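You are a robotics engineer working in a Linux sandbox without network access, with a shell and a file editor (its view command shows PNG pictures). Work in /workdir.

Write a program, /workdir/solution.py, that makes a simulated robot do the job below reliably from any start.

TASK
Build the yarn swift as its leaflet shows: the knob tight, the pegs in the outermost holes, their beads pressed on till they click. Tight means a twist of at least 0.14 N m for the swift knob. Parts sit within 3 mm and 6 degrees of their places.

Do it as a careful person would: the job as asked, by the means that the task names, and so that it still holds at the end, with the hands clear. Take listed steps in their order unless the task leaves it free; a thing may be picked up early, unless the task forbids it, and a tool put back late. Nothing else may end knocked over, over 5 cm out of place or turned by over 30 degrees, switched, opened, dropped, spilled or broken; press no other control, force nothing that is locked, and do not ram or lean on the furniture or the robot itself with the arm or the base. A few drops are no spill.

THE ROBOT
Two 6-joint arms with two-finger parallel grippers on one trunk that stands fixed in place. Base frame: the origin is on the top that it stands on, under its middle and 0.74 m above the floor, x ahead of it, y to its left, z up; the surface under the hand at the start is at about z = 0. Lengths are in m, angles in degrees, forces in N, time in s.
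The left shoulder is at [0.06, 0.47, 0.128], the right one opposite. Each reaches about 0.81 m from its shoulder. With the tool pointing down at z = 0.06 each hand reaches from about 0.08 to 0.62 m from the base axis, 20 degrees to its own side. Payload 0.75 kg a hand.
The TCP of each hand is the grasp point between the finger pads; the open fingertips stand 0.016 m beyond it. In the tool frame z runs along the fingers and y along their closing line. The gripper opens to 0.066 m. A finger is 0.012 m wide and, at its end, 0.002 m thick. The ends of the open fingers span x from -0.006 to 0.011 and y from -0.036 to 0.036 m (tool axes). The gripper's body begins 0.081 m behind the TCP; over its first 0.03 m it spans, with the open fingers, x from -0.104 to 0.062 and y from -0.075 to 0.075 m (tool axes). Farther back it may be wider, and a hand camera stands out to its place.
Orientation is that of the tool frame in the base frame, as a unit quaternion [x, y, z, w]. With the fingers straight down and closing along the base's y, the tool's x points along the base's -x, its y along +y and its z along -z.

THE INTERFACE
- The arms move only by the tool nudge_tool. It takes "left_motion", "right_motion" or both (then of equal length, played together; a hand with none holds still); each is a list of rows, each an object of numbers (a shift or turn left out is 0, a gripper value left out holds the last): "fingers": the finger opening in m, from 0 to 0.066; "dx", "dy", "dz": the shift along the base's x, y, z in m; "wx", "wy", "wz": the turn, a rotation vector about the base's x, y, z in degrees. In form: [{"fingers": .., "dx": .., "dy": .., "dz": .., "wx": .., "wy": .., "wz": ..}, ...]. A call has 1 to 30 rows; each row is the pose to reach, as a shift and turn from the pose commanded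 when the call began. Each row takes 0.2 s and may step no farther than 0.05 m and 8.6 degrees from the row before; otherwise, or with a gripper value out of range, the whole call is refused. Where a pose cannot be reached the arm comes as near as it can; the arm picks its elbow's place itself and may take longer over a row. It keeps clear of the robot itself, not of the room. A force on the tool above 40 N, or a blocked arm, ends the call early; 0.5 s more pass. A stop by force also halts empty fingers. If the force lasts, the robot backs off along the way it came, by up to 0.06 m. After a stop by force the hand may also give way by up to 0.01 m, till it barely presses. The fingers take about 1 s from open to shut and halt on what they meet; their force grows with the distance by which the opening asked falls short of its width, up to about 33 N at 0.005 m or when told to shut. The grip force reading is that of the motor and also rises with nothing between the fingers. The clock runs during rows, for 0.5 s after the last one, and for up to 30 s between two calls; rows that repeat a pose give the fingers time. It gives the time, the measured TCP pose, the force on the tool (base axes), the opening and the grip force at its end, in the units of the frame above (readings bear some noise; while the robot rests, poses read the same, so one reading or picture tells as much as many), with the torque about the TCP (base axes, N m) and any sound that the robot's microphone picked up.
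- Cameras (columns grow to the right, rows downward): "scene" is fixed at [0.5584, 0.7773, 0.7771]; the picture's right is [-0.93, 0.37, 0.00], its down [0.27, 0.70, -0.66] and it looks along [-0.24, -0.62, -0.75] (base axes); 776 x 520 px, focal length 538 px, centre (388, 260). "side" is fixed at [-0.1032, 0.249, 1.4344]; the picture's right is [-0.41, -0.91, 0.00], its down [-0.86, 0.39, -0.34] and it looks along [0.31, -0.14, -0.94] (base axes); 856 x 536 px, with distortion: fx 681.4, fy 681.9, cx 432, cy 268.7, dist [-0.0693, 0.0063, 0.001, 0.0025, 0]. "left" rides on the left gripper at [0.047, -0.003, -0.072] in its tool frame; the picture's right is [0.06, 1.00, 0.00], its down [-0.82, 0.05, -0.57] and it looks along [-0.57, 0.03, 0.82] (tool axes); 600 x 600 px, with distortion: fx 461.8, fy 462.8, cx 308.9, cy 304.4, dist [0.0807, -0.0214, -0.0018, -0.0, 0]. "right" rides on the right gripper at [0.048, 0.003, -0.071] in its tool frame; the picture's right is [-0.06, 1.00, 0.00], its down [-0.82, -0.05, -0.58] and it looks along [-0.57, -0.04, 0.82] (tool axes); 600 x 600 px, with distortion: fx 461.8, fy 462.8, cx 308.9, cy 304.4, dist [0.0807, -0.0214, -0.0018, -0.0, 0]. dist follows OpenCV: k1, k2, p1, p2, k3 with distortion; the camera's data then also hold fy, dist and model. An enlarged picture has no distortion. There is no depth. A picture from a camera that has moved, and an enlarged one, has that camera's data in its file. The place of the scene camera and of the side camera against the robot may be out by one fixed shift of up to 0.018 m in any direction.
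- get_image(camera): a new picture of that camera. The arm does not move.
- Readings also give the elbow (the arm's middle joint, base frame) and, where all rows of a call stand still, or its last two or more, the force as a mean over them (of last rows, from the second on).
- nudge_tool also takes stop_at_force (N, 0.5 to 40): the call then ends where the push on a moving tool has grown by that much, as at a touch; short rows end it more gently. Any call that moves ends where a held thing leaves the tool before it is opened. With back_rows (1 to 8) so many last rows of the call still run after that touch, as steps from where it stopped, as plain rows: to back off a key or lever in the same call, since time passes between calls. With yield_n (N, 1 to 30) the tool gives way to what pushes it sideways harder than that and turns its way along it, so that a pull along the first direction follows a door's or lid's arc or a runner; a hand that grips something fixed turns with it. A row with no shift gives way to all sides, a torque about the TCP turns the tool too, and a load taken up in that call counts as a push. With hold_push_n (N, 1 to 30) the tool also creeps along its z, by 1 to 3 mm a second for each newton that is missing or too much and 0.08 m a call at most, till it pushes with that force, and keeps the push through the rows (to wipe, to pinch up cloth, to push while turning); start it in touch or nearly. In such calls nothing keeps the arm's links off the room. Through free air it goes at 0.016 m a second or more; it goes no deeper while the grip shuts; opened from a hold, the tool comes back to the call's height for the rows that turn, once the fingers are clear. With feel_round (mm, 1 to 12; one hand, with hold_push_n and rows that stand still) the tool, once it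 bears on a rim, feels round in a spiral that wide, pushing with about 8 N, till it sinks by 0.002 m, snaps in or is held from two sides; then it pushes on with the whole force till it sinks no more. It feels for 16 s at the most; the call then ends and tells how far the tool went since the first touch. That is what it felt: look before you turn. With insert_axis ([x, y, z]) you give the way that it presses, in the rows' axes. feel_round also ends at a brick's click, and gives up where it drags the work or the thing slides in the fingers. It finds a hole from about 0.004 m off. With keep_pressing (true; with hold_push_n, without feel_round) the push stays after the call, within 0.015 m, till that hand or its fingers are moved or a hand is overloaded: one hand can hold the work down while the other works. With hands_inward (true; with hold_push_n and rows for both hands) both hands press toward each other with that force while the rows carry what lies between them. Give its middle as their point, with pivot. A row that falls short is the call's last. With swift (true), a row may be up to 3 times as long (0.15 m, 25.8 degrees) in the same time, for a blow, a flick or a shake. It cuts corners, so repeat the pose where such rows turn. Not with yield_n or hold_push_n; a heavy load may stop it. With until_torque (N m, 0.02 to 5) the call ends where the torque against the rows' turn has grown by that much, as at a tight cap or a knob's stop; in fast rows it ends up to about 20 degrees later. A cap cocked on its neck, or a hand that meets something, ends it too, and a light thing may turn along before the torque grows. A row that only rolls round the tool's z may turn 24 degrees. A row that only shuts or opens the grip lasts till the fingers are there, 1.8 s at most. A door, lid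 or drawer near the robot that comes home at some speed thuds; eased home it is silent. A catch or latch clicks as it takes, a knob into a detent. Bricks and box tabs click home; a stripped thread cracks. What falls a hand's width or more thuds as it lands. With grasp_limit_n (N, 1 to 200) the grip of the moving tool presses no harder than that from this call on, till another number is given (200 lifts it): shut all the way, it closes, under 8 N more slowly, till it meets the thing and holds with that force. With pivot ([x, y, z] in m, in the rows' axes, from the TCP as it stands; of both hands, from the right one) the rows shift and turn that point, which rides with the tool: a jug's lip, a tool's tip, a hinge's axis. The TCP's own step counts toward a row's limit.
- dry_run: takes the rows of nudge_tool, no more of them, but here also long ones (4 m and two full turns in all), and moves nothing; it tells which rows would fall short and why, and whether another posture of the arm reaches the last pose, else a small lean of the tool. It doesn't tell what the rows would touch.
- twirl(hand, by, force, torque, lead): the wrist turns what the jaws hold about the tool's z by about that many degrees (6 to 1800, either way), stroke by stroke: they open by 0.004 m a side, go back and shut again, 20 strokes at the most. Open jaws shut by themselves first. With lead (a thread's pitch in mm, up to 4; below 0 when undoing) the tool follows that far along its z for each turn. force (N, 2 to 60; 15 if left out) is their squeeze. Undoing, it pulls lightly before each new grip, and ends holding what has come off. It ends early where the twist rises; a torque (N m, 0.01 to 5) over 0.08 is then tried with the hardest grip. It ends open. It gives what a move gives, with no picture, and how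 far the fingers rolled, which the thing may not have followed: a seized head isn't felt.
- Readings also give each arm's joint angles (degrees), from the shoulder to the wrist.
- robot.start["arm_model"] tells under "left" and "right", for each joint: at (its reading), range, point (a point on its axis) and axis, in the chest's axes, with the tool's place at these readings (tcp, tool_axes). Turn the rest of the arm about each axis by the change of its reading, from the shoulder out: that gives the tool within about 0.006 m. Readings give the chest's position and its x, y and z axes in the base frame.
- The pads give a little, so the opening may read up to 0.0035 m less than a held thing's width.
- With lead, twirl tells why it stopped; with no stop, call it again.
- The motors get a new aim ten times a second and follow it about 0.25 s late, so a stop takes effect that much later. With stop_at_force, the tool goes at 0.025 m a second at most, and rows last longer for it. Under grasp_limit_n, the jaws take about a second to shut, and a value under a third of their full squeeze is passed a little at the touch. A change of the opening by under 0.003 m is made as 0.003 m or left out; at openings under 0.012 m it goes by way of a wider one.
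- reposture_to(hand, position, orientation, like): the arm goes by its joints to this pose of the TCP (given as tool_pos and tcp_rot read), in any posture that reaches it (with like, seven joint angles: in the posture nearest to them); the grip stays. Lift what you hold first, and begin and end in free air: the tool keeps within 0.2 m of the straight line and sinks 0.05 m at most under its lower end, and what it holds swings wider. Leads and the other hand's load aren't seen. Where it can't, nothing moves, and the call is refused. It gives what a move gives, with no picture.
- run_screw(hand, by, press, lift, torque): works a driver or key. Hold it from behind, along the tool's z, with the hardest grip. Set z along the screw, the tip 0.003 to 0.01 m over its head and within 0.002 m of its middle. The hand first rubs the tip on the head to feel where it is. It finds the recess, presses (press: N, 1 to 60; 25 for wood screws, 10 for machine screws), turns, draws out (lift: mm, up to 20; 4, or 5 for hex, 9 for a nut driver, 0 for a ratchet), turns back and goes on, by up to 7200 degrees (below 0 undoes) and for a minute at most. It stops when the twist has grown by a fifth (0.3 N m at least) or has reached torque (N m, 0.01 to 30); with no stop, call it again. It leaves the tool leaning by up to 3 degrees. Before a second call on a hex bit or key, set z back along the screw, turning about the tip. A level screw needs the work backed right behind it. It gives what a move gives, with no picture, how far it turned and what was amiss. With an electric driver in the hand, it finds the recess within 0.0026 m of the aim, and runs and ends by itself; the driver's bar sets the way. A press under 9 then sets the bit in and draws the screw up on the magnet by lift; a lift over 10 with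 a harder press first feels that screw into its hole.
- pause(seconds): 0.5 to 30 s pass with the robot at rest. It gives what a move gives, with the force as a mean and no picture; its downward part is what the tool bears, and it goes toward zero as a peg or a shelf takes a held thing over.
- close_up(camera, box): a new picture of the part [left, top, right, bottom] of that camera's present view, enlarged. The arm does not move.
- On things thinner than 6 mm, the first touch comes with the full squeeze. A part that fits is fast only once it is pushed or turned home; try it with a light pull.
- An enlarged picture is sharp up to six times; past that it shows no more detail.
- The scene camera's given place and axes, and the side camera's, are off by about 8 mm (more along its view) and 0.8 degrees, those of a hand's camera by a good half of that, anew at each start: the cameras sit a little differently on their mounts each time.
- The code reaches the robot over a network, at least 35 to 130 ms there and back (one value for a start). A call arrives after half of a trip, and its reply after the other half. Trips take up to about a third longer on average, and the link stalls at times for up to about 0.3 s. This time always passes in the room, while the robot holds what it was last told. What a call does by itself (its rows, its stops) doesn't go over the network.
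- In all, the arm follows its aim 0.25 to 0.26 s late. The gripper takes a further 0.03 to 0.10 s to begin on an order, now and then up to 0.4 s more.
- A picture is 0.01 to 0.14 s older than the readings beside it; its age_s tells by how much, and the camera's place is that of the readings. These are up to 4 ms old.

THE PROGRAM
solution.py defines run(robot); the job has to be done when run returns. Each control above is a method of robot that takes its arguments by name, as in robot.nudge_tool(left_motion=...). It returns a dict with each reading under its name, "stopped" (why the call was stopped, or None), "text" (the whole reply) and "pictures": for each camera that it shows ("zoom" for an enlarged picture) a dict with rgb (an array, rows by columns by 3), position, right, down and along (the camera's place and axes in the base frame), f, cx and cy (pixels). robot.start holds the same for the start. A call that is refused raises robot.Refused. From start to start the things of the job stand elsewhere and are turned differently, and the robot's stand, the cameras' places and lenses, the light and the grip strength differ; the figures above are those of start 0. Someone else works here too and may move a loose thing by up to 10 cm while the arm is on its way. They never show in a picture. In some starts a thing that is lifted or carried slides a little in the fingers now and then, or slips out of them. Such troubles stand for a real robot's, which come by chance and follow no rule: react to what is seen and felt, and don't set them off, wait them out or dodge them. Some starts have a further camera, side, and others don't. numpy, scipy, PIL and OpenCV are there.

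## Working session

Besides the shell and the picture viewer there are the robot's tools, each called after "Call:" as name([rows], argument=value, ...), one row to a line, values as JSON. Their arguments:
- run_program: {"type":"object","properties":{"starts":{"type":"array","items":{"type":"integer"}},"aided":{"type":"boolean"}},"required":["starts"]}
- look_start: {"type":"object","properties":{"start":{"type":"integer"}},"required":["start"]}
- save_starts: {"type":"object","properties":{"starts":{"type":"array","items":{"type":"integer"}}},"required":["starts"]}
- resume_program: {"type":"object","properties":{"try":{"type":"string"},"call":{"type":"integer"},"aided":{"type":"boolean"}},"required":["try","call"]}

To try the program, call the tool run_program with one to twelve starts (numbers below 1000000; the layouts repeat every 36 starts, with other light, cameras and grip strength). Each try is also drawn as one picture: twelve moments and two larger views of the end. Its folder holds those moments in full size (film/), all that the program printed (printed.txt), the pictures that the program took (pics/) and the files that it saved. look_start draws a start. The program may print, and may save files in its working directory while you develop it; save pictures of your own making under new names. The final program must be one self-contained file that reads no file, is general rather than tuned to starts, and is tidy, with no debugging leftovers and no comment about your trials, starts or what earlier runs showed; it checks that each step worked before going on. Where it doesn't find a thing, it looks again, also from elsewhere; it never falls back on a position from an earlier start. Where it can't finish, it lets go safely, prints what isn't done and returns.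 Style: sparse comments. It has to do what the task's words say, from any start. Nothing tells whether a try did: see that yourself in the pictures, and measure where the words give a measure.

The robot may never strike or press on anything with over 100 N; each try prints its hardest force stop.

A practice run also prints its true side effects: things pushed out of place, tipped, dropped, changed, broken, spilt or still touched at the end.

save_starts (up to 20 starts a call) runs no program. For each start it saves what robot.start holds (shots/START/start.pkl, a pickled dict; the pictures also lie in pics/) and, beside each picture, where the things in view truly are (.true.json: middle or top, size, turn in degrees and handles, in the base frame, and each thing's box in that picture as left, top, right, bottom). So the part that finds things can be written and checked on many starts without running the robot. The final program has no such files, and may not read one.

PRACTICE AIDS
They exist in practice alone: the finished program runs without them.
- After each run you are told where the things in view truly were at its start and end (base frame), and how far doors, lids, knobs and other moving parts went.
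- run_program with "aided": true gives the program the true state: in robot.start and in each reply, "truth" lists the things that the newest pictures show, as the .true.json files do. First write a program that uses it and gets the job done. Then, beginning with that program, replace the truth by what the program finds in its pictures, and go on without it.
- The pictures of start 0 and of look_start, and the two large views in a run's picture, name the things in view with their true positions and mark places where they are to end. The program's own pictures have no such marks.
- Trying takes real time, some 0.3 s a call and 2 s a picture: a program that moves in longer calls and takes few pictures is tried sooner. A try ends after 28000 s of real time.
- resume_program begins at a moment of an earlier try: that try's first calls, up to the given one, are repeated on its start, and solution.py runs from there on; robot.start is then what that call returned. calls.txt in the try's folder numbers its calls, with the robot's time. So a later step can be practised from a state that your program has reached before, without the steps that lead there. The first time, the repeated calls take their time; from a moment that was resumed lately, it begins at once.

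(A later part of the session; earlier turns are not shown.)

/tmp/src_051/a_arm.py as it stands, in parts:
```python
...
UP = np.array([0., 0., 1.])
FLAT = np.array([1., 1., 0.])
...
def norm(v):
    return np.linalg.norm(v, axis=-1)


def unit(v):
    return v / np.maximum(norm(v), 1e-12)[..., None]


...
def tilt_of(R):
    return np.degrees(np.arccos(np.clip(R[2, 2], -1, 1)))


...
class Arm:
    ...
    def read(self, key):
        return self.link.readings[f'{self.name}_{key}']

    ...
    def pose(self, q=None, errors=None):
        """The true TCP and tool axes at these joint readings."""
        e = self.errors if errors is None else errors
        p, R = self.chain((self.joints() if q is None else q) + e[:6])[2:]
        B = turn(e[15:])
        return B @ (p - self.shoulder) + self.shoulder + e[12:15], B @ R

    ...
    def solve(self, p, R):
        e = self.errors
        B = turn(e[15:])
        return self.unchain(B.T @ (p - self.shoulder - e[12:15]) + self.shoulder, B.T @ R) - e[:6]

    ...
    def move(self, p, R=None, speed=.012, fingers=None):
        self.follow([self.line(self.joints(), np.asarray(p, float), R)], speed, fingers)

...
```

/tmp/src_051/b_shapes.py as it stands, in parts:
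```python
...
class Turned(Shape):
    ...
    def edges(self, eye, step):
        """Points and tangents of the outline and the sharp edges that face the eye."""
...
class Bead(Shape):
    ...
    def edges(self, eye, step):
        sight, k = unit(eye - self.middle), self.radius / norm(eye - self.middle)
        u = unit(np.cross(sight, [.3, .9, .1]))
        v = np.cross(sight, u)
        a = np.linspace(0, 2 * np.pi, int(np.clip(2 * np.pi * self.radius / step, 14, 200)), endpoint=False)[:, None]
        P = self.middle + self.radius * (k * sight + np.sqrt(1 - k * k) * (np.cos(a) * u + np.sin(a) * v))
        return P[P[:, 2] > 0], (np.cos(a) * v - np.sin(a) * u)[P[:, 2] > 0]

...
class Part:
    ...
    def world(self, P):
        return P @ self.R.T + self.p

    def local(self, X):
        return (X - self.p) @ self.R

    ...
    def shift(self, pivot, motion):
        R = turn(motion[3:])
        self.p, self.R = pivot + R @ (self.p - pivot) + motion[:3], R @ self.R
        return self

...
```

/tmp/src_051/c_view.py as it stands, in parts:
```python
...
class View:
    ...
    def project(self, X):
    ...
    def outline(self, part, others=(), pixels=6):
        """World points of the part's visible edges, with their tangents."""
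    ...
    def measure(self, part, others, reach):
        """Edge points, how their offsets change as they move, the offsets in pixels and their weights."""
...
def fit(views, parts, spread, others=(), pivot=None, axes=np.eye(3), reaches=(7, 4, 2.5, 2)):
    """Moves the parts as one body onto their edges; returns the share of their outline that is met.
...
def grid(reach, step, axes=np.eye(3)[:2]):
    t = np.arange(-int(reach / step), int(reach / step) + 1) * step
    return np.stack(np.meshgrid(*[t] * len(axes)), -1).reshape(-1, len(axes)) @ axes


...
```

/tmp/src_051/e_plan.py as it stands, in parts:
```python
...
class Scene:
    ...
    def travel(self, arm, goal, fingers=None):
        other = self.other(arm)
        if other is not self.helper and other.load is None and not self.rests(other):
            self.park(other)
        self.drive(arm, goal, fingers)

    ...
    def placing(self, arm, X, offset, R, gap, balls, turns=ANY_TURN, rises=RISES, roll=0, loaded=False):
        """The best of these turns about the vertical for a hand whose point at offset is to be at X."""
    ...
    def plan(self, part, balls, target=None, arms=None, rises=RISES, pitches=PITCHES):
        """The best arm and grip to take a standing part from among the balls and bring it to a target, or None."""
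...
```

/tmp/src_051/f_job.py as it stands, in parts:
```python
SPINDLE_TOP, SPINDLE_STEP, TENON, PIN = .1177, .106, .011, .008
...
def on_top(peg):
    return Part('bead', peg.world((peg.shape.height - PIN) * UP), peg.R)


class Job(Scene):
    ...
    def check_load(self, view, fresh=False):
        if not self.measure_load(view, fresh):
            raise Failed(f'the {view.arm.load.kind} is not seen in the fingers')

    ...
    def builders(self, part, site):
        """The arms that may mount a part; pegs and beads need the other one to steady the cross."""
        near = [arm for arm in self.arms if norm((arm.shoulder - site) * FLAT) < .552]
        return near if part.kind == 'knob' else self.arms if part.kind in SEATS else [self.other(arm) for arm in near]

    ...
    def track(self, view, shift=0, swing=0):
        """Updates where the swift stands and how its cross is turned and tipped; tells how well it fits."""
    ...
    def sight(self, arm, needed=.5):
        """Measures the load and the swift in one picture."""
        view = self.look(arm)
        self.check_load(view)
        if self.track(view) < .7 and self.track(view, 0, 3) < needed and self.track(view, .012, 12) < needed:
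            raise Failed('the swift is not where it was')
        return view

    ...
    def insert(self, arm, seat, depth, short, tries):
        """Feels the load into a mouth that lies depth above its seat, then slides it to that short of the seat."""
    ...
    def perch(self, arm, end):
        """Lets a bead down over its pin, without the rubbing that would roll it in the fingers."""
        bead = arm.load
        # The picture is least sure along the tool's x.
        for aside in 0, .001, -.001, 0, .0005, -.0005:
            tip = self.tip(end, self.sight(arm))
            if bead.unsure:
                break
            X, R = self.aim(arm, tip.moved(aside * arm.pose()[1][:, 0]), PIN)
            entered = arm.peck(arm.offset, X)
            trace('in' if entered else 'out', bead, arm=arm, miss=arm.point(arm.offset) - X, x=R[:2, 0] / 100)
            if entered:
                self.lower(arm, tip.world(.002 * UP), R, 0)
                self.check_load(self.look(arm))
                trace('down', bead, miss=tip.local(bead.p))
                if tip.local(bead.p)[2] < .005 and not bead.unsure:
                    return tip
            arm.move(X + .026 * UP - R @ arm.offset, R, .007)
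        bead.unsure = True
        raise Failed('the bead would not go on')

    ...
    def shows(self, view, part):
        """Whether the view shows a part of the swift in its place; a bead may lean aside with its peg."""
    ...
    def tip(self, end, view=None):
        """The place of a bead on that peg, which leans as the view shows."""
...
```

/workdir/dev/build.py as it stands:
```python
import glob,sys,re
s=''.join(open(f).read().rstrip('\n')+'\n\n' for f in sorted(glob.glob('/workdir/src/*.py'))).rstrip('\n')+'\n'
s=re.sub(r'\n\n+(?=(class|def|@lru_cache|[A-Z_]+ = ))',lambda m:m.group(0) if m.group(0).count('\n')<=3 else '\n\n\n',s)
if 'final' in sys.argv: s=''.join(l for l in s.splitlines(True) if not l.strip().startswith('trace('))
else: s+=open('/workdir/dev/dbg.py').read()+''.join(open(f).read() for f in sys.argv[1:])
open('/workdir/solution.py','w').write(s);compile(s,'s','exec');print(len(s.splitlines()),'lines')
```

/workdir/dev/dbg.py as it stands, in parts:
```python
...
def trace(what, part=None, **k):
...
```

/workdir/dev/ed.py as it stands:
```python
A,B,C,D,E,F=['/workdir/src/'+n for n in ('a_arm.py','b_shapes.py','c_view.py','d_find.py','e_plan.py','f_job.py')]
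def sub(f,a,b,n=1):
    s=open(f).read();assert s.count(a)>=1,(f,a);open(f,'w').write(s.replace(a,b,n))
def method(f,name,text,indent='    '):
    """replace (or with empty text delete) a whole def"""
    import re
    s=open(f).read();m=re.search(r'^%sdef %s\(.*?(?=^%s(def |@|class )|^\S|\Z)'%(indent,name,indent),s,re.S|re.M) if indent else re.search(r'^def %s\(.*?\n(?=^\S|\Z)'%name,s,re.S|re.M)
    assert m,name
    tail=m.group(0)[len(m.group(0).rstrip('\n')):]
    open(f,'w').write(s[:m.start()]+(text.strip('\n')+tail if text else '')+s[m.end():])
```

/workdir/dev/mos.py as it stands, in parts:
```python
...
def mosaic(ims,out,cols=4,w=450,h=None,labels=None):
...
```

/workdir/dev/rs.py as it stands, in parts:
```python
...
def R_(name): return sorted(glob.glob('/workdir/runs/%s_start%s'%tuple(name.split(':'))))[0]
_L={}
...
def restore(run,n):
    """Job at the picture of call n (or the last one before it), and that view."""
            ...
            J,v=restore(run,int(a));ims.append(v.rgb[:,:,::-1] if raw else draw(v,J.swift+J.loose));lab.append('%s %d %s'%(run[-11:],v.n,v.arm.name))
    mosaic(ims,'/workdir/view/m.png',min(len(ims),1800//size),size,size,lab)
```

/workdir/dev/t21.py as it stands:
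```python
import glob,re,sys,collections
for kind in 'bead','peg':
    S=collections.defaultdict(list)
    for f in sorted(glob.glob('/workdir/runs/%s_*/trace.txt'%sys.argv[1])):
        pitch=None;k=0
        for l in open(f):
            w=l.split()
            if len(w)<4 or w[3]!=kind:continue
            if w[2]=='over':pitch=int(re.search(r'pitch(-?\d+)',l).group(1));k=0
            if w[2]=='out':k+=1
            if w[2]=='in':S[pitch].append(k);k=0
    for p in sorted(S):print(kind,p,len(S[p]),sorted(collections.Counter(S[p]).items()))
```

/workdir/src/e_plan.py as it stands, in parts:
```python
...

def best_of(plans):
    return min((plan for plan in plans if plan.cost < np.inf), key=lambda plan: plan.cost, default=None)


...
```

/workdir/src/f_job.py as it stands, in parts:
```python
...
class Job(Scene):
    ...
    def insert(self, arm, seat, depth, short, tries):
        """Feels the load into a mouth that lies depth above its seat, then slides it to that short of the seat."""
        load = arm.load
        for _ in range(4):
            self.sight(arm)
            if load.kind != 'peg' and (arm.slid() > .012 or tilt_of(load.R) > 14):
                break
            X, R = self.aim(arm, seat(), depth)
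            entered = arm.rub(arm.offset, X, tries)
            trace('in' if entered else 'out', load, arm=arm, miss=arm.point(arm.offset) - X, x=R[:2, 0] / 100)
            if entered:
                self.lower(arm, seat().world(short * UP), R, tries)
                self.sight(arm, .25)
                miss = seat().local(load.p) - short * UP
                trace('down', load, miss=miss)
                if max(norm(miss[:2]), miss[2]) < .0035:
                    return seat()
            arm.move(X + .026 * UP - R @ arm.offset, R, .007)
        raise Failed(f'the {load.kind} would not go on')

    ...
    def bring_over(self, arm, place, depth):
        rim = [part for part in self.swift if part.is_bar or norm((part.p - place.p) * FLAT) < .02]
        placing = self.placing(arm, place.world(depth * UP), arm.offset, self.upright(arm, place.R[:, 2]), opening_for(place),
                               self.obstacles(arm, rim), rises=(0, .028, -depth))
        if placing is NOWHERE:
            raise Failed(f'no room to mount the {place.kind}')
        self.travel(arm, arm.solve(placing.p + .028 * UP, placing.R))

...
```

```bash
cd /workdir; python3 - <<'E'
import sys;sys.path.insert(0,'dev')
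from ed import *
sub(E,'''def best_of(plans):''','''def stand_off(part, R):
    """Where a held part waits over its place; a bead waits aside, so as not to hide the pin."""
    return .028 * UP - unit(R[:, 0] * FLAT) * max(.004 + .04 * R[2, 0], 0) * (part.kind == 'bead')


def best_of(plans):''')
sub(F,"self.travel(arm, arm.solve(placing.p + .028 * UP, placing.R))","self.travel(arm, arm.solve(placing.p + stand_off(place, placing.R), placing.R))")
sub(F,'''            arm.move(X + .026 * UP - R @ arm.offset, R, .007)
        bead.unsure = True''','''            arm.move(X + stand_off(bead, R) - R @ arm.offset, R, .007)
        bead.unsure = True''')
E
cat > dev/x_pitch.py <<'E'

_pm = Job.plan_mount
def _p(s, part, site, balls):
    if part.kind == 'bead' and len(s.pegs) == 4:
        return s.plan(part, balls, None, s.builders(part, site), pitches=[(15, 0, 30, 15)[len(s.beads)]]) or _pm(s, part, site, balls)
    return _pm(s, part, site, balls)
Job.plan_mount = _p
E
cat dev/res.py; python3 dev/build.py dev/x_pitch.py
```

```text
def restore(robot, name, n, base=None):
    """Job as it was at call n of an earlier run (base: the run holding the survey)."""
    L = pickle.load(open('/workdir/runs/%s/log.pkl' % name, 'rb'))
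    B = pickle.load(open('/workdir/runs/%s/log.pkl' % base, 'rb')) if base else L
    class Rb: start = B[0][2]
    J = Job(Rb); J.link.robot = robot; robot.n = n
    upto = [l[2] for l in L[1:] if l[2]['n'] <= n]
    J.link.readings = [d for d in upto if 'left_tool_pos' in d][-1]
    st = [d for d in upto if 'state' in d][-1]['state']
    P = [Part(*p) for p in st['parts']]; J.swift, J.loose = P[:st['nswift']], P[st['nswift']:]; J.foot = P[0]
    J.pegs = {k: P[i] for k, i in st['pegs'].items()}; J.beads = {k: P[i] for k, i in st['beads'].items()}; J.clicked = set(J.beads)
    for a in J.arms:
        a.errors, a.command, l, a.offset, a.load_axes, a.table_colour, a.mount = st['arms'][a.name]; a.load = None if l is None else P[l]
        a.command = a.joints()
        if st['helper'] == a.name: J.helper = a
    t, J.fixed, _ = pickle.load(open('/workdir/runs/%s/end.pkl' % (base or name), 'rb')); J.table = Table.__new__(Table); J.table.__dict__ = t
    LOG[0] = B[0]
    return J
2503 lines
```

Call:
run_program(starts=[91,92,93,94], aided=true)

```text
start 91: the program ran to its end; ended at 1047 s after 735 calls; force stops 0; side effects: none; picture: runs/053_start91/film.png
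truly, at the start (base frame, m): swift foot middle [0.414, 0.114, 0.059], turned -91.0 degrees; turned column middle [0.331, -0.103, 0.025], turned 4.0 degrees; bearing ring middle [0.256, -0.054, 0.005], turned -91.0 degrees; brass collar middle [0.026, -0.085, 0.005], turned -49.0 degrees; teal swift arm middle [0.187, 0.112, 0.008], turned -87.0 degrees; orange swift arm middle [0.38, 0.333, 0.008], turned 7.0 degrees; swift peg middle [0.443, -0.072, 0.054], turned -87.0 degrees; swift peg middle [0.446, -0.121, 0.054], turned -87.0 degrees; swift peg middle [0.449, -0.171, 0.054], turned -87.0 degrees; swift peg middle [0.451, -0.221, 0.054], turned -87.0 degrees; swift knob middle [0.341, -0.188, 0.01], turned -127.0 degrees; peg bead middle [0.26, -0.166, 0.012], turned 109.0 degrees; peg bead middle [0.192, -0.235, 0.012], turned -4.0 degrees; peg bead middle [0.38, -0.041, 0.012], turned -111.0 degrees; peg bead middle [0.122, -0.338, 0.012], turned -140.0 degrees; peg holder middle [0.447, -0.146, 0.01], turned -87.0 degrees
truly, at the end (base frame, m): swift foot middle [0.281, 0.021, 0.059], turned -76.0 degrees; turned column middle [0.281, 0.021, 0.047], turned -14.0 degrees; bearing ring middle [0.281, 0.022, 0.077], turned 120.0 degrees; teal swift arm middle [0.281, 0.021, 0.089], turned 180.0 degrees; orange swift arm middle [0.281, 0.021, 0.089], turned 90.0 degrees; swift peg middle [0.283, 0.171, 0.131], turned 44.0 degrees; swift peg middle [0.131, 0.022, 0.131], turned 133.0 degrees; swift peg middle [0.28, -0.129, 0.131], turned -133.0 degrees; swift peg middle [0.431, 0.02, 0.131], turned 0.0 degrees; swift knob middle [0.281, 0.021, 0.117], turned 44.0 degrees; peg bead middle [0.131, 0.022, 0.179], turned -62.0 degrees; peg bead middle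 [0.283, 0.171, 0.179], turned 140.0 degrees; peg bead middle [0.431, 0.02, 0.179], turned -14.0 degrees; peg bead middle [0.28, -0.129, 0.179], turned 139.0 degrees; yellow round brick middle [0.216, 0.603, 0.012], turned -86.0 degrees; black two-by-two sloped brick middle [0.348, 0.591, 0.012], turned 89.0 degrees
MOVED {'peg holder': (5, 410)}
cpu 88 s, 735 calls, 15 mounted []

start 92: the program ran to its end; ended at 1008 s after 661 calls; force stops 0; side effects: none; picture: runs/053_start92/film.png
truly, at the start (base frame, m): swift foot middle [0.269, -0.057, 0.059], turned -95.0 degrees; turned column middle [0.42, 0.081, 0.025], turned -28.0 degrees; bearing ring middle [0.227, -0.238, 0.005], turned 142.0 degrees; brass collar middle [0.289, -0.253, 0.005], turned -11.0 degrees; teal swift arm middle [0.205, 0.107, 0.008], turned -10.0 degrees; orange swift arm middle [0.168, 0.29, 0.008], turned 175.0 degrees; swift peg middle [0.396, -0.131, 0.054], turned -86.0 degrees; swift peg middle [0.4, -0.18, 0.054], turned -86.0 degrees; swift peg middle [0.404, -0.23, 0.054], turned -86.0 degrees; swift peg middle [0.408, -0.28, 0.054], turned -86.0 degrees; swift knob middle [0.241, -0.407, 0.01], turned -49.0 degrees; peg bead middle [0.4, -0.051, 0.012], turned 155.0 degrees; peg bead middle [0.437, -0.343, 0.012], turned -131.0 degrees; peg bead middle [0.276, -0.464, 0.012], turned -75.0 degrees; peg bead middle [0.31, -0.297, 0.012], turned 177.0 degrees; black two-by-two sloped brick middle [0.348, 0.491, 0.012], turned 89.0 degrees
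truly, at the end (base frame, m): swift foot middle [0.249, -0.013, 0.059], turned -86.0 degrees; turned column middle [0.249, -0.013, 0.047], turned -79.0 degrees; bearing ring middle [0.249, -0.012, 0.077], turned 108.0 degrees; brass collar middle [0.249, -0.013, 0.102], turned 80.0 degrees; teal swift arm middle [0.249, -0.012, 0.089], turned 0.0 degrees; orange swift arm middle [0.249, -0.012, 0.089], turned -90.0 degrees; swift peg middle [0.249, 0.138, 0.131], turned 45.0 degrees; swift peg middle [0.099, -0.012, 0.131], turned 135.0 degrees; swift peg middle [0.249, -0.162, 0.131], turned -136.0 degrees; swift peg middle [0.4, -0.012, 0.131], turned 15.0 degrees; swift knob middle [0.249, -0.013, 0.117], turned 178.0 degrees; peg bead middle [0.099, -0.012, 0.179], turned -50.0 degrees; peg bead middle [0.249, 0.138, 0.179], turned 90.0 degrees; peg bead middle [0.249, -0.162, 0.179], turned -105.0 degrees; peg bead middle [0.4, -0.012, 0.179], turned -35.0 degrees; yellow round brick middle [0.216, 0.503, 0.012], turned -86.0 degrees
MOVED {'peg holder': (4, 337)}
cpu 81 s, 661 calls, 15 mounted ['180 the right arm was stopped: stopped in row 2 ']

start 93: the program ran to its end; ended at 1107 s after 723 calls; force stops 0; side effects: none; picture: runs/053_start93/film.png
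truly, at the start (base frame, m): swift foot middle [0.435, 0.132, 0.059], turned -90.0 degrees; turned column middle [0.126, -0.269, 0.025], turned -60.0 degrees; bearing ring middle [0.225, 0.135, 0.005], turned -155.0 degrees; brass collar middle [0.296, 0.139, 0.005], turned -15.0 degrees; teal swift arm middle [0.237, 0.261, 0.008], turned 0.0 degrees; orange swift arm middle [0.271, 0.347, 0.008], turned 1.0 degrees; swift peg middle [0.281, -0.03, 0.054], turned -96.0 degrees; swift peg middle [0.276, -0.079, 0.054], turned -96.0 degrees; swift peg middle [0.27, -0.129, 0.054], turned -96.0 degrees; swift peg middle [0.265, -0.179, 0.054], turned -96.0 degrees; swift knob middle [0.045, -0.128, 0.01], turned -36.0 degrees; peg bead middle [0.336, 0.187, 0.012], turned -153.0 degrees; peg bead middle [0.262, 0.034, 0.012], turned 12.0 degrees; peg bead middle [0.411, -0.06, 0.012], turned -113.0 degrees; peg bead middle [0.389, -0.366, 0.012], turned 44.0 degrees; peg holder middle [0.273, -0.104, 0.01], turned -96.0 degrees
truly, at the end (base frame, m): swift foot middle [0.198, 0.114, 0.059], turned -63.0 degrees; turned column middle [0.198, 0.114, 0.047], turned -76.0 degrees; bearing ring middle [0.198, 0.114, 0.077], turned 78.0 degrees; brass collar middle [0.198, 0.114, 0.102], turned -148.0 degrees; teal swift arm middle [0.198, 0.114, 0.089], turned 179.0 degrees; orange swift arm middle [0.198, 0.114, 0.089], turned 89.0 degrees; swift peg middle [0.199, 0.264, 0.131], turned 41.0 degrees; swift peg middle [0.048, 0.116, 0.131], turned 139.0 degrees; swift peg middle [0.196, -0.036, 0.13], turned -127.0 degrees; swift peg middle [0.348, 0.113, 0.131], turned -27.0 degrees; swift knob middle [0.198, 0.114, 0.117], turned -33.0 degrees; peg bead middle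 [0.048, 0.116, 0.179], turned 177.0 degrees; peg bead middle [0.348, 0.113, 0.179], turned -67.0 degrees; peg bead middle [0.199, 0.264, 0.179], turned 75.0 degrees; peg bead middle [0.196, -0.036, 0.179], turned 25.0 degrees; yellow round brick middle [0.216, 0.603, 0.012], turned -86.0 degrees
MOVED {'peg holder': (3, 474)}
cpu 84 s, 723 calls, 15 mounted []

start 94: the program ran to its end; ended at 1217 s after 782 calls; force stops 0; side effects: none; picture: runs/053_start94/film.png
truly, at the start (base frame, m): swift foot middle [0.234, 0.029, 0.059], turned -106.0 degrees; turned column middle [0.316, -0.276, 0.025], turned 110.0 degrees; bearing ring middle [0.26, -0.362, 0.005], turned 169.0 degrees; brass collar middle [0.169, -0.218, 0.005], turned 3.0 degrees; teal swift arm middle [0.301, 0.209, 0.008], turned -165.0 degrees; orange swift arm middle [0.438, 0.403, 0.008], turned 172.0 degrees; swift peg middle [0.363, 0.03, 0.054], turned -80.0 degrees; swift peg middle [0.372, -0.019, 0.054], turned -80.0 degrees; swift peg middle [0.381, -0.069, 0.054], turned -80.0 degrees; swift peg middle [0.39, -0.118, 0.054], turned -80.0 degrees; swift knob middle [0.173, -0.282, 0.01], turned -129.0 degrees; peg bead middle [0.191, -0.152, 0.012], turned -9.0 degrees; peg bead middle [0.348, 0.102, 0.012], turned 123.0 degrees; peg bead middle [0.422, -0.376, 0.012], turned -9.0 degrees; peg bead middle [0.24, -0.183, 0.012], turned -151.0 degrees; peg holder middle [0.376, -0.044, 0.01], turned -80.0 degrees
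truly, at the end (base frame, m): swift foot middle [0.209, 0.083, 0.059], turned -109.0 degrees; turned column middle [0.209, 0.083, 0.047], turned 148.0 degrees; brass collar middle [0.209, 0.083, 0.102], turned 163.0 degrees; teal swift arm middle [0.21, 0.083, 0.089], turned -90.0 degrees; orange swift arm middle [0.21, 0.083, 0.089], turned 179.0 degrees; swift peg middle [0.211, 0.233, 0.131], turned 62.0 degrees; swift peg middle [0.06, 0.084, 0.131], turned 136.0 degrees; swift peg middle [0.209, -0.067, 0.131], turned -134.0 degrees; swift peg middle [0.36, 0.082, 0.13], turned 4.0 degrees; swift knob middle [0.209, 0.083, 0.117], turned 22.0 degrees; peg bead middle [0.36, 0.082, 0.179], turned 120.0 degrees; peg bead middle [0.211, 0.233, 0.179], turned 6.0 degrees; peg bead middle [0.209, -0.067, 0.179], turned -8.0 degrees; peg bead middle [0.06, 0.084, 0.179], turned 69.0 degrees; yellow round brick middle [0.216, 0.603, 0.012], turned -86.0 degrees; black two-by-two sloped brick middle [0.348, 0.591, 0.012], turned 89.0 degrees
MOVED {'peg holder': (3, 381)}
cpu 86 s, 782 calls, 15 mounted ['536 the bead would not go on tb=']
```

```bash
cd /workdir; python3 dev/t21.py 053; awk '$1>=480 && $1<=600' runs/053_start94/trace.txt | grep -E " (over|load|aim|peg|in|out|FAILED|bore|down) " | cut -c1-170 | sed 's/F\[[^]]*\]//' | head -60; grep -A8 FAILED runs/053_start92/trace.txt | cut -c1-170
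```

```text
bead 0 4 [(0, 4)]
bead 15 8 [(0, 7), (7, 1)]
bead 30 4 [(0, 4)]
peg 0 15 [(0, 14), (1, 1)]
peg 10 1 [(0, 1)]
488 815s load bead [217.4,-72.5,194.6] err[-4.1,-0.0,0.5] tilt2/3.2 r g24.0  off[0.4,-0.8,16.1] met=0.82 moved=[-1.0,1.1,-0.1]
488 815s peg peg [205.8,-66.7,79.9] err[-5.4,1.0,0.3] tilt3/2.3 met=0.68
493 821s aim bead [217.4,-72.5,194.6] r g24.0  miss=[0.2,0.5,2.5] X=[203.4,-69.4,168.8]
496 824s out bead [217.4,-72.5,194.6] r g24.0  miss=[-0.1,0.0,-0.5] x=[-9.7,0.7]
498 826s load bead [217.8,-72.0,196.5] err[-4.6,-0.3,0.5] tilt1/2.1 r g24.0  off[-0.5,0.3,15.9] met=0.77 moved=[0.1,-0.2,-0.5]
498 826s peg peg [206.8,-67.4,79.6] err[-4.9,1.0,0.1] tilt3/2.4 met=0.37
503 833s aim bead [217.8,-72.0,196.5] r g24.0  miss=[0.0,-0.4,1.8] X=[202.4,-68.6,168.8]
505 835s out bead [217.8,-72.0,196.5] r g24.0  miss=[0.2,0.8,0.5] x=[-9.7,0.8]
507 836s load bead [214.9,-70.6,194.2] err[-4.5,0.3,1.2] tilt1/2.4 r g24.0  off[-0.5,0.1,15.4] met=0.78 moved=[0.3,0.3,0.2]
507 836s peg peg [205.7,-66.4,80.0] err[-5.9,1.5,0.5] tilt3/2.5 met=0.62
508 838s aim bead [214.9,-70.6,194.2] r g24.0  miss=[-0.5,0.0,3.1] X=[203.5,-68.6,168.7]
511 842s out bead [214.9,-70.6,194.2] r g24.0  miss=[-0.8,-0.7,0.1] x=[-9.7,0.8]
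513 843s load bead [216.6,-69.4,195.2] err[-4.9,0.4,0.1] tilt1/2.3 r g24.0  off[-0.2,0.4,15.6] met=0.82 moved=[-0.2,0.6,-0.3]
513 843s peg peg [206.0,-66.3,80.2] err[-5.7,1.8,0.7] tilt3/2.5 met=0.60
518 850s aim bead [216.6,-69.4,195.2] r g24.0  miss=[0.1,0.9,2.3] X=[202.5,-68.0,169.2]
521 853s out bead [216.6,-69.4,195.2] r g24.0  miss=[-0.7,-0.7,-0.1] x=[-9.7,0.8]
523 855s load bead [215.3,-70.6,194.1] err[-4.2,0.2,1.1] tilt1/2.4 r g24.0  off[-0.4,1.0,15.3] met=0.80 moved=[0.1,-0.6,0.6]
523 855s peg peg [206.3,-66.3,80.6] err[-6.2,1.8,1.0] tilt3/3.5 met=0.67
525 858s aim bead [215.3,-70.6,194.1] r g24.0  miss=[-0.2,0.4,3.0] X=[200.7,-68.1,169.6]
528 861s out bead [215.3,-70.6,194.1] r g24.0  miss=[1.0,-0.4,-1.5] x=[-9.8,0.8]
530 863s load bead [212.3,-70.1,195.8] err[-4.3,-0.3,0.8] tilt1/3.3 r g24.0  off[-0.3,0.3,15.8] met=0.80 moved=[0.4,0.1,0.1]
530 863s peg peg [206.0,-66.8,80.6] err[-6.6,1.2,1.0] tilt3/3.6 met=0.53
532 866s aim bead [212.3,-70.1,195.8] r g24.0  miss=[-0.0,0.0,2.7] X=[201.3,-68.8,169.3]
535 869s out bead [212.3,-70.1,195.8] r g24.0  miss=[-0.0,-0.0,-1.0] x=[-9.8,0.8]
536 871s FAILED the bead would not go on tb=
547 884s load bead [258.0,-436.1,284.6] err[-4.0,0.2,0.2] tilt13/14.9 r g23.8  off[0.1,0.4,15.9] met=0.88 moved=[0.1,-0.6,-2.0]
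549 886s load bead [255.8,-434.6,287.2] err[-3.3,0.6,0.7] tilt14/15.4 r g23.8  off[0.2,-0.1,14.0] met=0.83 moved=[-0.2,0.2,-0.0]
553 897s load bead [271.3,13.9,296.5] err[-4.5,-1.0,-0.4] tilt83/84.5 r g23.8  off[-0.0,0.0,13.9] met=0.86 moved=[1.0,-0.9,-0.2]
554 897s bore bead [271.4,14.4,298.4] score=0.38 way=[-0.0,1.0,-0.1]
554 897s load bead [271.3,13.9,296.4] err[-4.5,-1.0,-0.4] tilt83/84.0 r g23.8  off[1.1,-0.9,13.7] unsure=False lean=14.50
572 926s load bead [221.0,-70.5,194.5] err[-4.3,-0.0,0.5] tilt3/2.7 r g23.8  off[1.1,-0.9,13.7] met=0.82 moved=[-1.0,1.2,-0.3]
572 926s peg peg [205.4,-65.8,80.6] err[-4.8,0.5,0.1] tilt3/2.3 met=0.59
575 930s aim bead [221.0,-70.5,194.5] r g23.8  miss=[-0.4,-0.3,3.3] X=[204.9,-69.3,169.5]
578 933s out bead [221.0,-70.5,194.5] r g23.8  miss=[0.1,0.6,-0.2] x=[-9.7,0.8]
580 935s load bead [218.7,-69.9,195.8] err[-4.3,-0.3,0.8] tilt2/1.9 r g23.8  off[0.1,0.4,13.5] met=0.85 moved=[0.3,-0.0,-0.3]
580 935s peg peg [206.0,-66.7,80.2] err[-4.4,-0.6,0.6] tilt3/2.5 met=0.73
585 941s aim bead [218.7,-69.9,195.8] r g23.8  miss=[0.4,0.2,1.9] X=[204.2,-70.5,169.4]
588 944s in bead [218.7,-69.9,195.8] r g23.8  miss=[0.7,1.8,-5.4] x=[-9.7,0.8]
589 944s load bead [204.9,-68.8,163.3] err[-4.1,-0.2,0.3] tilt2/1.9 r g23.8  off[0.4,0.3,13.2] met=0.84 moved=[-0.2,-0.1,0.7]
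589 944s down bead [204.9,-68.8,163.3] miss=[1.5,0.3,2.1]
180 283s FAILED the right arm was stopped: stopped in row 2 (right hand): the held thing left the tool; the commanded pose is now the measured one tb=
189 294s track foot [247.4,-12.4,0.0] err[-2.6,-0.4,0.0] tilt0/0.0 yaw21.0 tilt2.5 (-160,0) met=0.60 drift=[2.0,0.3,0.0]
196 309s found collar [290.9,-249.8,0.0] err[-2.1,0.2,-0.5] tilt0/0.0 scores=[87.0,80.2,79.0,80.9,78.9,79.3,76.0,78.3,79.4,79.3,80.9,62.9,78.6,84.4,85.3]
198 319s confirm collar [291.5,-249.6,0.0] err[-1.5,0.4,-0.5] tilt0/0.0 score=0.82 both=[0.8]
200 322s over collar [291.5,-249.6,0.0] r g45.9 F[-3.1,-4.0,3.4] cost0.9 pitch0 miss=[-0.3,-0.8,-1.2]
202 323s load collar [290.7,-250.8,0.8] err[-1.3,-0.8,0.3] tilt0/0.0 r g22.7 F[-1.2,-1.7,2.1] off[1.5,-0.4,16.3] met=0.74 moved=[0.6,1.3,-0.8]
205 329s load collar [246.2,-12.8,138.7] err[-2.7,-0.8,0.2] tilt0/0.4 r g22.7 F[2.0,0.1,2.9] off[2.1,0.9,15.5] met=0.70 moved=[0.7,-0.4,0.5]
205 329s track foot [247.6,-12.5,0.0] err[-2.4,-0.5,0.0] tilt0/0.0 yaw20.1 tilt2.4 (-160,0) met=0.68 drift=[1.2,-0.1,0.0]
205 329s track foot [247.7,-12.5,0.0] err[-2.3,-0.5,0.0] tilt0/0.0 yaw19.9 tilt3.2 (-160,0) met=0.77 drift=[1.0,-0.2,0.0]
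```

```bash
cd /workdir/dev; cat > t22.py <<'E'
from rs import *
run=R_(sys.argv[1]);ims=[];lab=[]
for n in map(int,sys.argv[2:]):
    J,v=restore(run,n);arm=v.arm
    end=min(J.pegs,key=lambda e:norm((J.pegs[e].p-arm.pose()[0])*FLAT))
    J.check_load(v);J.track(v);tip=J.tip(end,v);peg=copy(J.pegs[end]);peg.R=tip.R;peg.p=tip.p-tip.R[:,2]*.081
    u=v.project(peg.world(.07*UP)).astype(int);print(n,tip.p*1000)
    raw=v.rgb[:,:,::-1].copy();big=cv2.resize(raw[u[1]-60:u[1]+60,u[0]-60:u[0]+60],None,fx=4,fy=4,interpolation=cv2.INTER_CUBIC);b2=big.copy()
    P,_=peg.shape.edges(peg.local(v.p),.001)
    for w in (v.project(peg.world(P))-(u-60)+.5)*4:cv2.circle(b2,(int(w[0]),int(w[1])),1,(0,0,255),-1)
    ims+=[big,b2];lab+=[str(n)]*2
mosaic(ims[::2]+ims[1::2],'/workdir/view/m.png',len(ims)//2,400,400,lab[::2]*2)
E
python3 t22.py 053:94 488 507 523 580
```

```text
488 [203.6331 -69.1133 160.7968]
507 [202.7852 -68.3249 160.9455]
523 [201.6439 -67.9557 161.4602]
580 [205.2745 -70.1871 161.1117]
```

View /workdir/view/m.png

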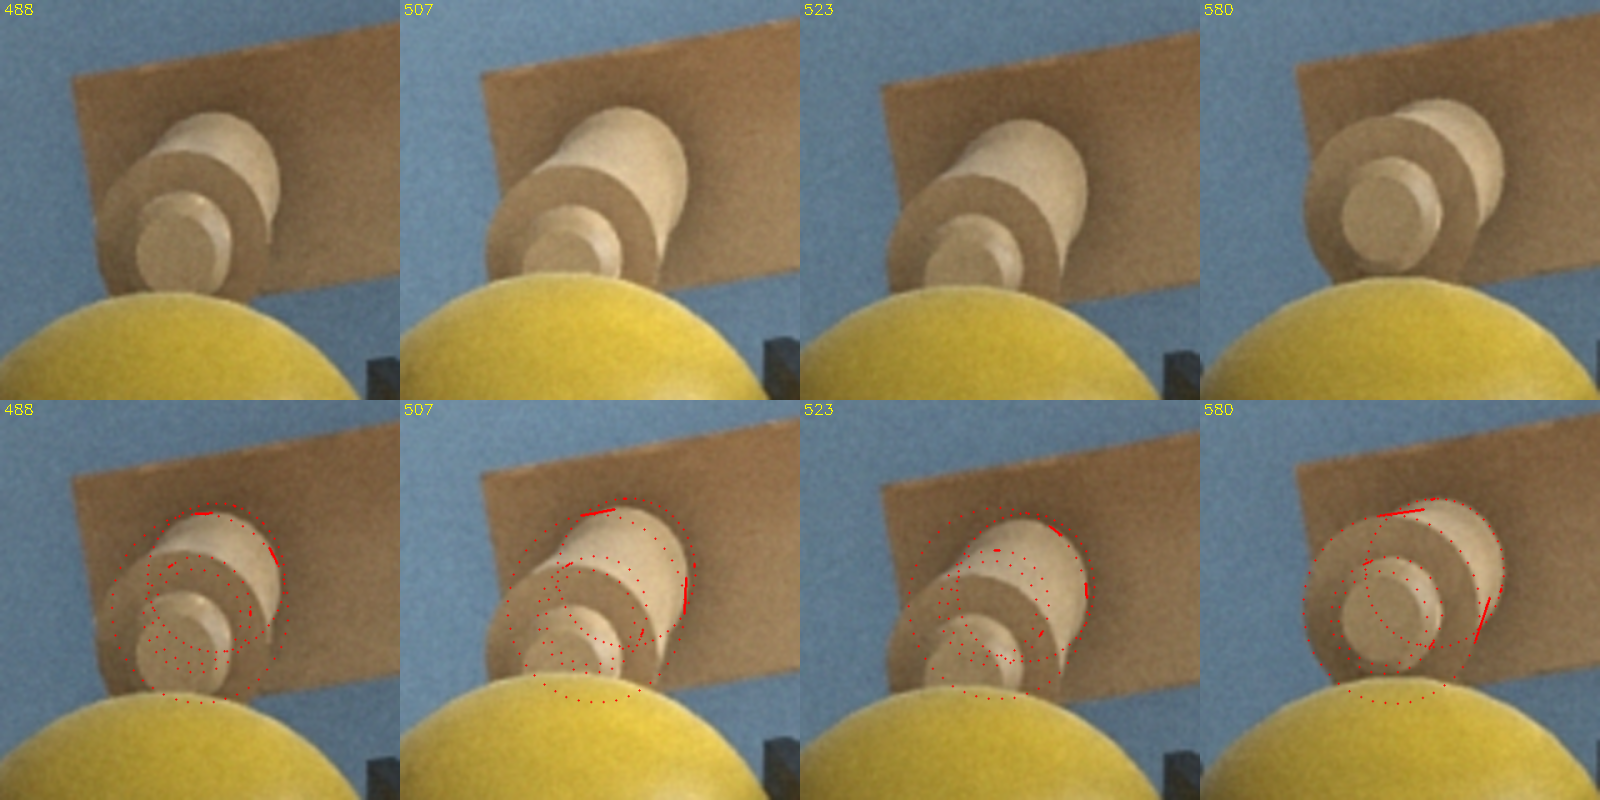

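```bash
cd /workdir; sed -n 120,222p src/c_view.py
```

```text
            if close.any():
                out[close] = part.shape.entry(eye, directions[close]) < norm(X - self.p)[close] - .0005
        return out

    def outline(self, part, others=(), pixels=6):
        """World points of the part's visible edges, with their tangents."""
        eye = part.local(self.p)
        P, T = part.shape.edges(eye, norm(eye) / self.f[0] * pixels)
        X, T = part.world(P), T @ part.R.T
        keep = self.sees(X)
        keep[keep] = ~self.hidden(X[keep], {part, *others})
        return X[keep], T[keep]

    def measure(self, part, others, reach):
        """Edge points, how their offsets change as they move, the offsets in pixels and their weights."""
        X, T = self.outline(part, others)
        if not len(X):
            return X, X, np.zeros(0), np.zeros(0)
        u = self.project(X)
        normals = unit(self.project(X + 1e-4 * T) - u)[:, ::-1] * [1, -1]
        offsets, strength = self.nearest_edges(u, normals, reach)
        slopes = np.stack([((self.project(X + d) - u) * normals).sum(1) for d in np.eye(3) * 1e-5], 1) / 1e-5
        return X, slopes, offsets, np.clip((strength - .008) / .04, 0, 1)

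    def match(self, part, shifts, others=()):
        """How well the colours inside and outside the outline agree, for each shift of the part."""
        eye = part.local(self.p)
        P, T = part.shape.edges(eye, max(part.shape.radius / 14, .003))
        aside = unit(np.cross(T, P - eye)) * max(.0022, 2.2 * norm(eye) / self.f[0])
        P = np.vstack([P + aside, P - aside])
        rays = unit(P - eye)
        depth = part.shape.entry(eye, rays)
        on = np.isfinite(depth)
        P[on] = eye + rays[on] * depth[on, None]
        rim = np.tile(on[:len(T)] != on[len(T):], 2)
        rim &= (part.kind != 'foot') | (P[:, 2] < .015)
        P, on = P[rim], on[rim]
        X = part.world(P)
        u = self.project(X + shifts[:, None])
        seen = self.at(self.free, u) & ~self.hidden(X, set(others) - {part})
        i = np.clip(np.rint(u), 0, self.size - 1).astype(int)
        agree = self.classes[i[..., 1], i[..., 0], part.shape.paint(P)] / 255 * seen
        inner, outer = (agree[:, m].sum(1) / np.maximum(seen[:, m].sum(1), .45 * m.sum() + 1) for m in (on, ~on))
        return inner - outer


def robust(offsets, weights, scale):
    return weights / (1 + (offsets / scale) ** 2) ** 1.5


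def fit(views, parts, spread, others=(), pivot=None, axes=np.eye(3), reaches=(7, 4, 2.5, 2)):
    """Moves the parts as one body onto their edges; returns the share of their outline that is met.

    spread is how far they may be from where they are now: shifts, then turns about the pivot, in the given axes.
    """
    pivot = parts[0].p.copy() if pivot is None else pivot
    basis = np.kron(np.eye(2), axes) * spread
    total, met = np.zeros(6), 0
    for reach in reaches:
        X, slopes, offsets, weights = map(np.concatenate, zip(*[
            view.measure(part, [*parts, *others], reach) for view in views for part in parts]))
        if len(X) < 10:
            return 0
        J = np.c_[slopes, np.radians(np.cross(X - pivot, slopes))] @ basis
        step = np.zeros(6)
        for scale in reach, reach / 2, reach / 3, reach / 4, reach / 4:
            w = robust(offsets - J @ step, weights, scale) / max(.8, reach / 3) ** 2
            step = np.linalg.solve(J.T @ (J * w[:, None]) + np.eye(6), J.T @ (w * offsets) - total)
        for part in parts:
            part.shift(pivot, basis @ step)
        pivot, total = pivot + (basis @ step)[:3], total + step
        met = np.mean((abs(offsets - J @ step) < 1) * (weights > .2))
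    return met


def grid(reach, step, axes=np.eye(3)[:2]):
    t = np.arange(-int(reach / step), int(reach / step) + 1) * step
    return np.stack(np.meshgrid(*[t] * len(axes)), -1).reshape(-1, len(axes)) @ axes


def spot_foot(view):
    """The foot as this one view places it, whatever the calibration, or None."""
    green = view.classes[..., CLASSES.index('green')] > 100
    green = cv2.morphologyEx(np.uint8(green & view.free), cv2.MORPH_OPEN, np.ones((5, 5)))
    _, _, stats, centres = cv2.connectedComponentsWithStats(green)
    best, best_match = None, .45
    for area, centre in zip(stats[1:, 4], centres[1:]):
        ray = unit(view.R @ np.r_[(centre - view.centre) / view.f, 1])
        distance = (.012 - view.p[2]) / min(ray[2], -.1)
        if distance > .8 or not .3 < area / (np.pi * (.065 * view.f[0] / distance) ** 2 * max(-ray[2], .1)) < 2.5:
            continue
        foot = Part('foot', view.p + ray * distance - .012 * UP)
        shifts = (grid(.04, .004)[:, None] + grid(.16 * distance, .02 * distance, ray[None])).reshape(-1, 3)
        scores = view.match(foot, shifts)
        if scores.max() > best_match:
            foot.p += shifts[scores.argmax()]
            best, best_match = foot, scores.max()
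    if best and fit([view], [best], [.02, .02, .02, 5, 5, 0], reaches=(9, 7, 5, 3, 2)) > .45:
        return best
    return None


def calibrate_roughly(arms, sightings):
```

```bash
cd /workdir/dev; cat > t23.py <<'E'
from rs import *
import re,time
def best_tip(J,end,v):
    peg=J.pegs[end];others=[p for p in J.loose+J.swift if p is not peg]
    def met(guess):
        whole=fit([v],[guess],[.0004,.0004,.0006,.7,.7,0],others,reaches=(6,4,2.5,2))
        X,_,off,w=v.measure(guess,others,2)
        top=guess.local(X)[:,2]>.0805
        return whole,((abs(off)<1)*w)[top].sum()/max(top.sum(),15),top.sum()
    G=[copy(peg).shift(peg.world(TENON*UP),np.r_[0,0,0,a]) for a in grid(3,1.5)]
    S=np.array([met(g) for g in G]);k=(S[:,0]+S[:,1]).argmax()
    return G[k],S[k]
ims=[];lab=[];out=[]
for run in sorted(glob.glob('/workdir/runs/%s_*'%sys.argv[1])):
    T=open(run+'/trace.txt').read().split('\n')
    for i,l in enumerate(T):
        w=l.split()
        if w[2:4]!=['peg','peg'] or 'lean=' in l:continue
        res=next((x.split()[2] for x in T[i:i+12] if x.split()[2:4] in(['in','bead'],['out','bead'])),None)
        if not res:continue
        n=int(w[0]);J,v=restore(run,n);arm=v.arm
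        end=min(J.pegs,key=lambda e:norm((J.pegs[e].p-arm.pose()[0])*FLAT))
        try:J.check_load(v)
        except Failed:continue
        J.track(v);tip=J.tip(end,v);t=time.time();g,s=best_tip(J,end,v);t=time.time()-t
        d=(on_top(g).p-tip.p)@arm.pose()[1]*1000
        print(run[-11:],n,res,d.round(1),s.round(2),'%.1fs'%t,flush=True) if norm(d[:2])>.6 or res=='out' else None
        out.append((res,norm(d[:2])))
        if norm(d[:2])>1 and len(ims)<18:
            u=v.project(g.world(.075*UP)).astype(int);big=cv2.resize(v.rgb[u[1]-50:u[1]+50,u[0]-50:u[0]+50,::-1],None,fx=3,fy=3,interpolation=cv2.INTER_CUBIC)
            for w in (v.project(v.outline(g,[arm.load],3)[0])-(u-50)+.5)*3:cv2.circle(big,(int(w[0]),int(w[1])),1,(0,0,255),-1)
            ims.append(big);lab.append('%s %d %s'%(run[-3:],n,res))
    sys.modules['rs']._L.clear()
for r in 'in','out':print(r,np.histogram([d for a,d in out if a==r],[0,.3,.6,1,2,9])[0])
mosaic(ims,'/workdir/view/m.png',6,300,300,lab)
E
python3 t23.py '05[13]'
```

```text
51_start109 619 in [4.1 2.2 2.3] [0. 0. 0.] 0.1s
51_start119 646 out [ 0.  0. -0.] [ 0.89  0.71 31.  ] 0.4s
051_start38 494 out [-0.1 -0.   0.1] [ 0.89  0.83 42.  ] 0.4s
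051_start48 594 in [-0.8 -0.1 -0.2] [ 0.81  0.72 28.  ] 0.4s
051_start84 545 out [-0. -0.  0.] [ 0.91  0.78 38.  ] 0.4s
051_start86 706 out [-0.  0.  0.] [ 0.84  0.74 35.  ] 0.4s
051_start87 562 out [-0.  0.  0.] [ 0.85  0.74 41.  ] 0.4s
053_start91 700 in [-0.4 -0.6 -0. ] [ 0.61  0.61 46.  ] 0.3s
053_start94 488 out [-2.4 -1.6 -0.6] [ 0.74  0.68 43.  ] 0.3s
053_start94 498 out [-2.5 -2.1 -0.6] [ 0.72  0.6  44.  ] 0.3s
053_start94 507 out [-3.4 -2.1 -0.9] [ 0.86  0.67 32.  ] 0.3s
053_start94 513 out [-3.3 -2.6 -0.9] [ 0.85  0.73 37.  ] 0.3s
053_start94 523 out [-4.3 -2.2 -1.2] [ 0.84  0.75 34.  ] 0.3s
053_start94 530 out [-4.7 -1.6 -1. ] [ 0.88  0.88 24.  ] 0.3s
053_start94 572 out [-0.7 -1.1 -0.1] [ 0.57  0.63 50.  ] 0.3s
in [43  2  2  0  1]
out [5 0 0 1 6]
```

View /workdir/view/m.png

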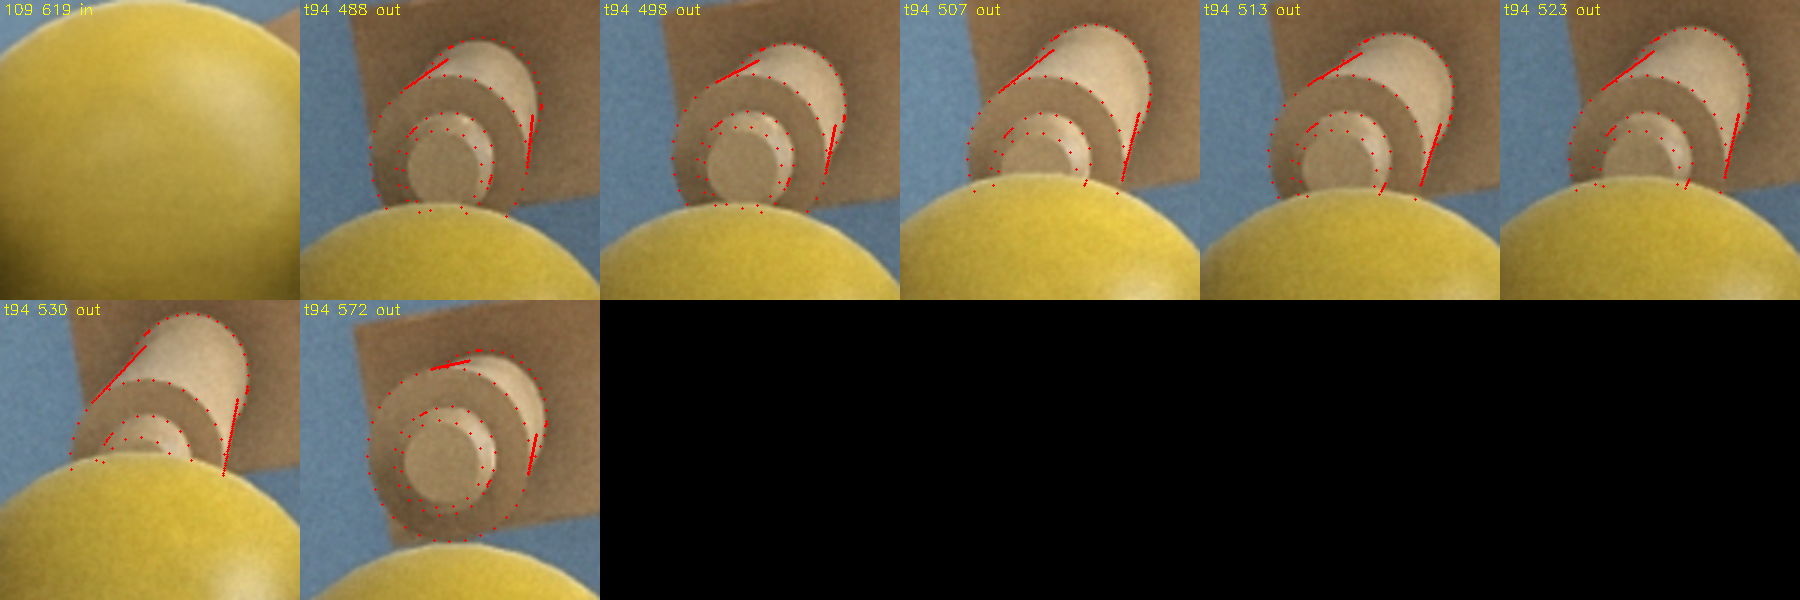

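```bash
cd /workdir; python3 - <<'E'
import sys;sys.path.insert(0,'dev')
from ed import *
method(F,'tip','''    def tip(self, end):
        return on_top(self.pegs[end])

    def spot_tip(self, end, view):
        """The place of a bead on that peg, which leans as the view shows."""
        def met(guess):
            whole = fit([view], [guess], [.0004, .0004, .0006, .7, .7, 0], others, reaches=(6, 4, 2.5, 2))
            X, _, offsets, weights = view.measure(guess, others, 2)
            pin = ((abs(offsets) < 1) * weights)[guess.local(X)[:, 2] > peg.shape.height - PIN - .0005]
            return whole + pin.sum() / max(len(pin), 15) - tilt_of(peg.R.T @ guess.R) / 100

        peg = self.pegs[end]
        others = [part for part in self.loose + self.swift if part is not peg]
        return on_top(max((copy(peg).shift(peg.world(TENON * UP), np.r_[0, 0, 0, angles]) for angles in grid(3, 1.5)), key=met))
''')
sub(F,"tip = self.tip(end, self.sight(arm))","tip = self.spot_tip(end, self.sight(arm))")
E
grep -n "self.tip\b\|self.tip(" src/f_job.py; grep -n -B3 -A22 "def tip" src/f_job.py; python3 dev/build.py; rm -rf /tmp/src_054; cp -r src /tmp/src_054
```

```text
603:        group, place = (self.pegs, self.hole) if part.kind == 'peg' else (self.beads, self.tip)
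882:                self.bring_over(arm, self.tip(end), PIN)
910:        bead.p = self.tip(end).p
801-        outward = np.sign(bar.R[:, 0] @ heading(self.cross_yaw() + 90 * end))
802-        return Part('peg', bar.world(np.array([outward * Bar.HOLES[-1], 0, .0048])), bar.R)
803-
804:    def tip(self, end):
805-        return on_top(self.pegs[end])
806-
807-    def spot_tip(self, end, view):
808-        """The place of a bead on that peg, which leans as the view shows."""
809-        def met(guess):
810-            whole = fit([view], [guess], [.0004, .0004, .0006, .7, .7, 0], others, reaches=(6, 4, 2.5, 2))
811-            X, _, offsets, weights = view.measure(guess, others, 2)
812-            pin = ((abs(offsets) < 1) * weights)[guess.local(X)[:, 2] > peg.shape.height - PIN - .0005]
813-            return whole + pin.sum() / max(len(pin), 15) - tilt_of(peg.R.T @ guess.R) / 100
814-
815-        peg = self.pegs[end]
816-        others = [part for part in self.loose + self.swift if part is not peg]
817-        return on_top(max((copy(peg).shift(peg.world(TENON * UP), np.r_[0, 0, 0, angles]) for angles in grid(3, 1.5)), key=met))
818-
819-    def bring_over(self, arm, place, depth):
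820-        rim = [part for part in self.swift if part.is_bar or norm((part.p - place.p) * FLAT) < .02]
821-        placing = self.placing(arm, place.world(depth * UP), arm.offset, self.upright(arm, place.R[:, 2]), opening_for(place),
822-                               self.obstacles(arm, rim), rises=(0, .028, -depth))
823-        if placing is NOWHERE:
824-            raise Failed(f'no room to mount the {place.kind}')
825-        self.travel(arm, arm.solve(placing.p + stand_off(place, placing.R), placing.R))
826-
2502 lines
```

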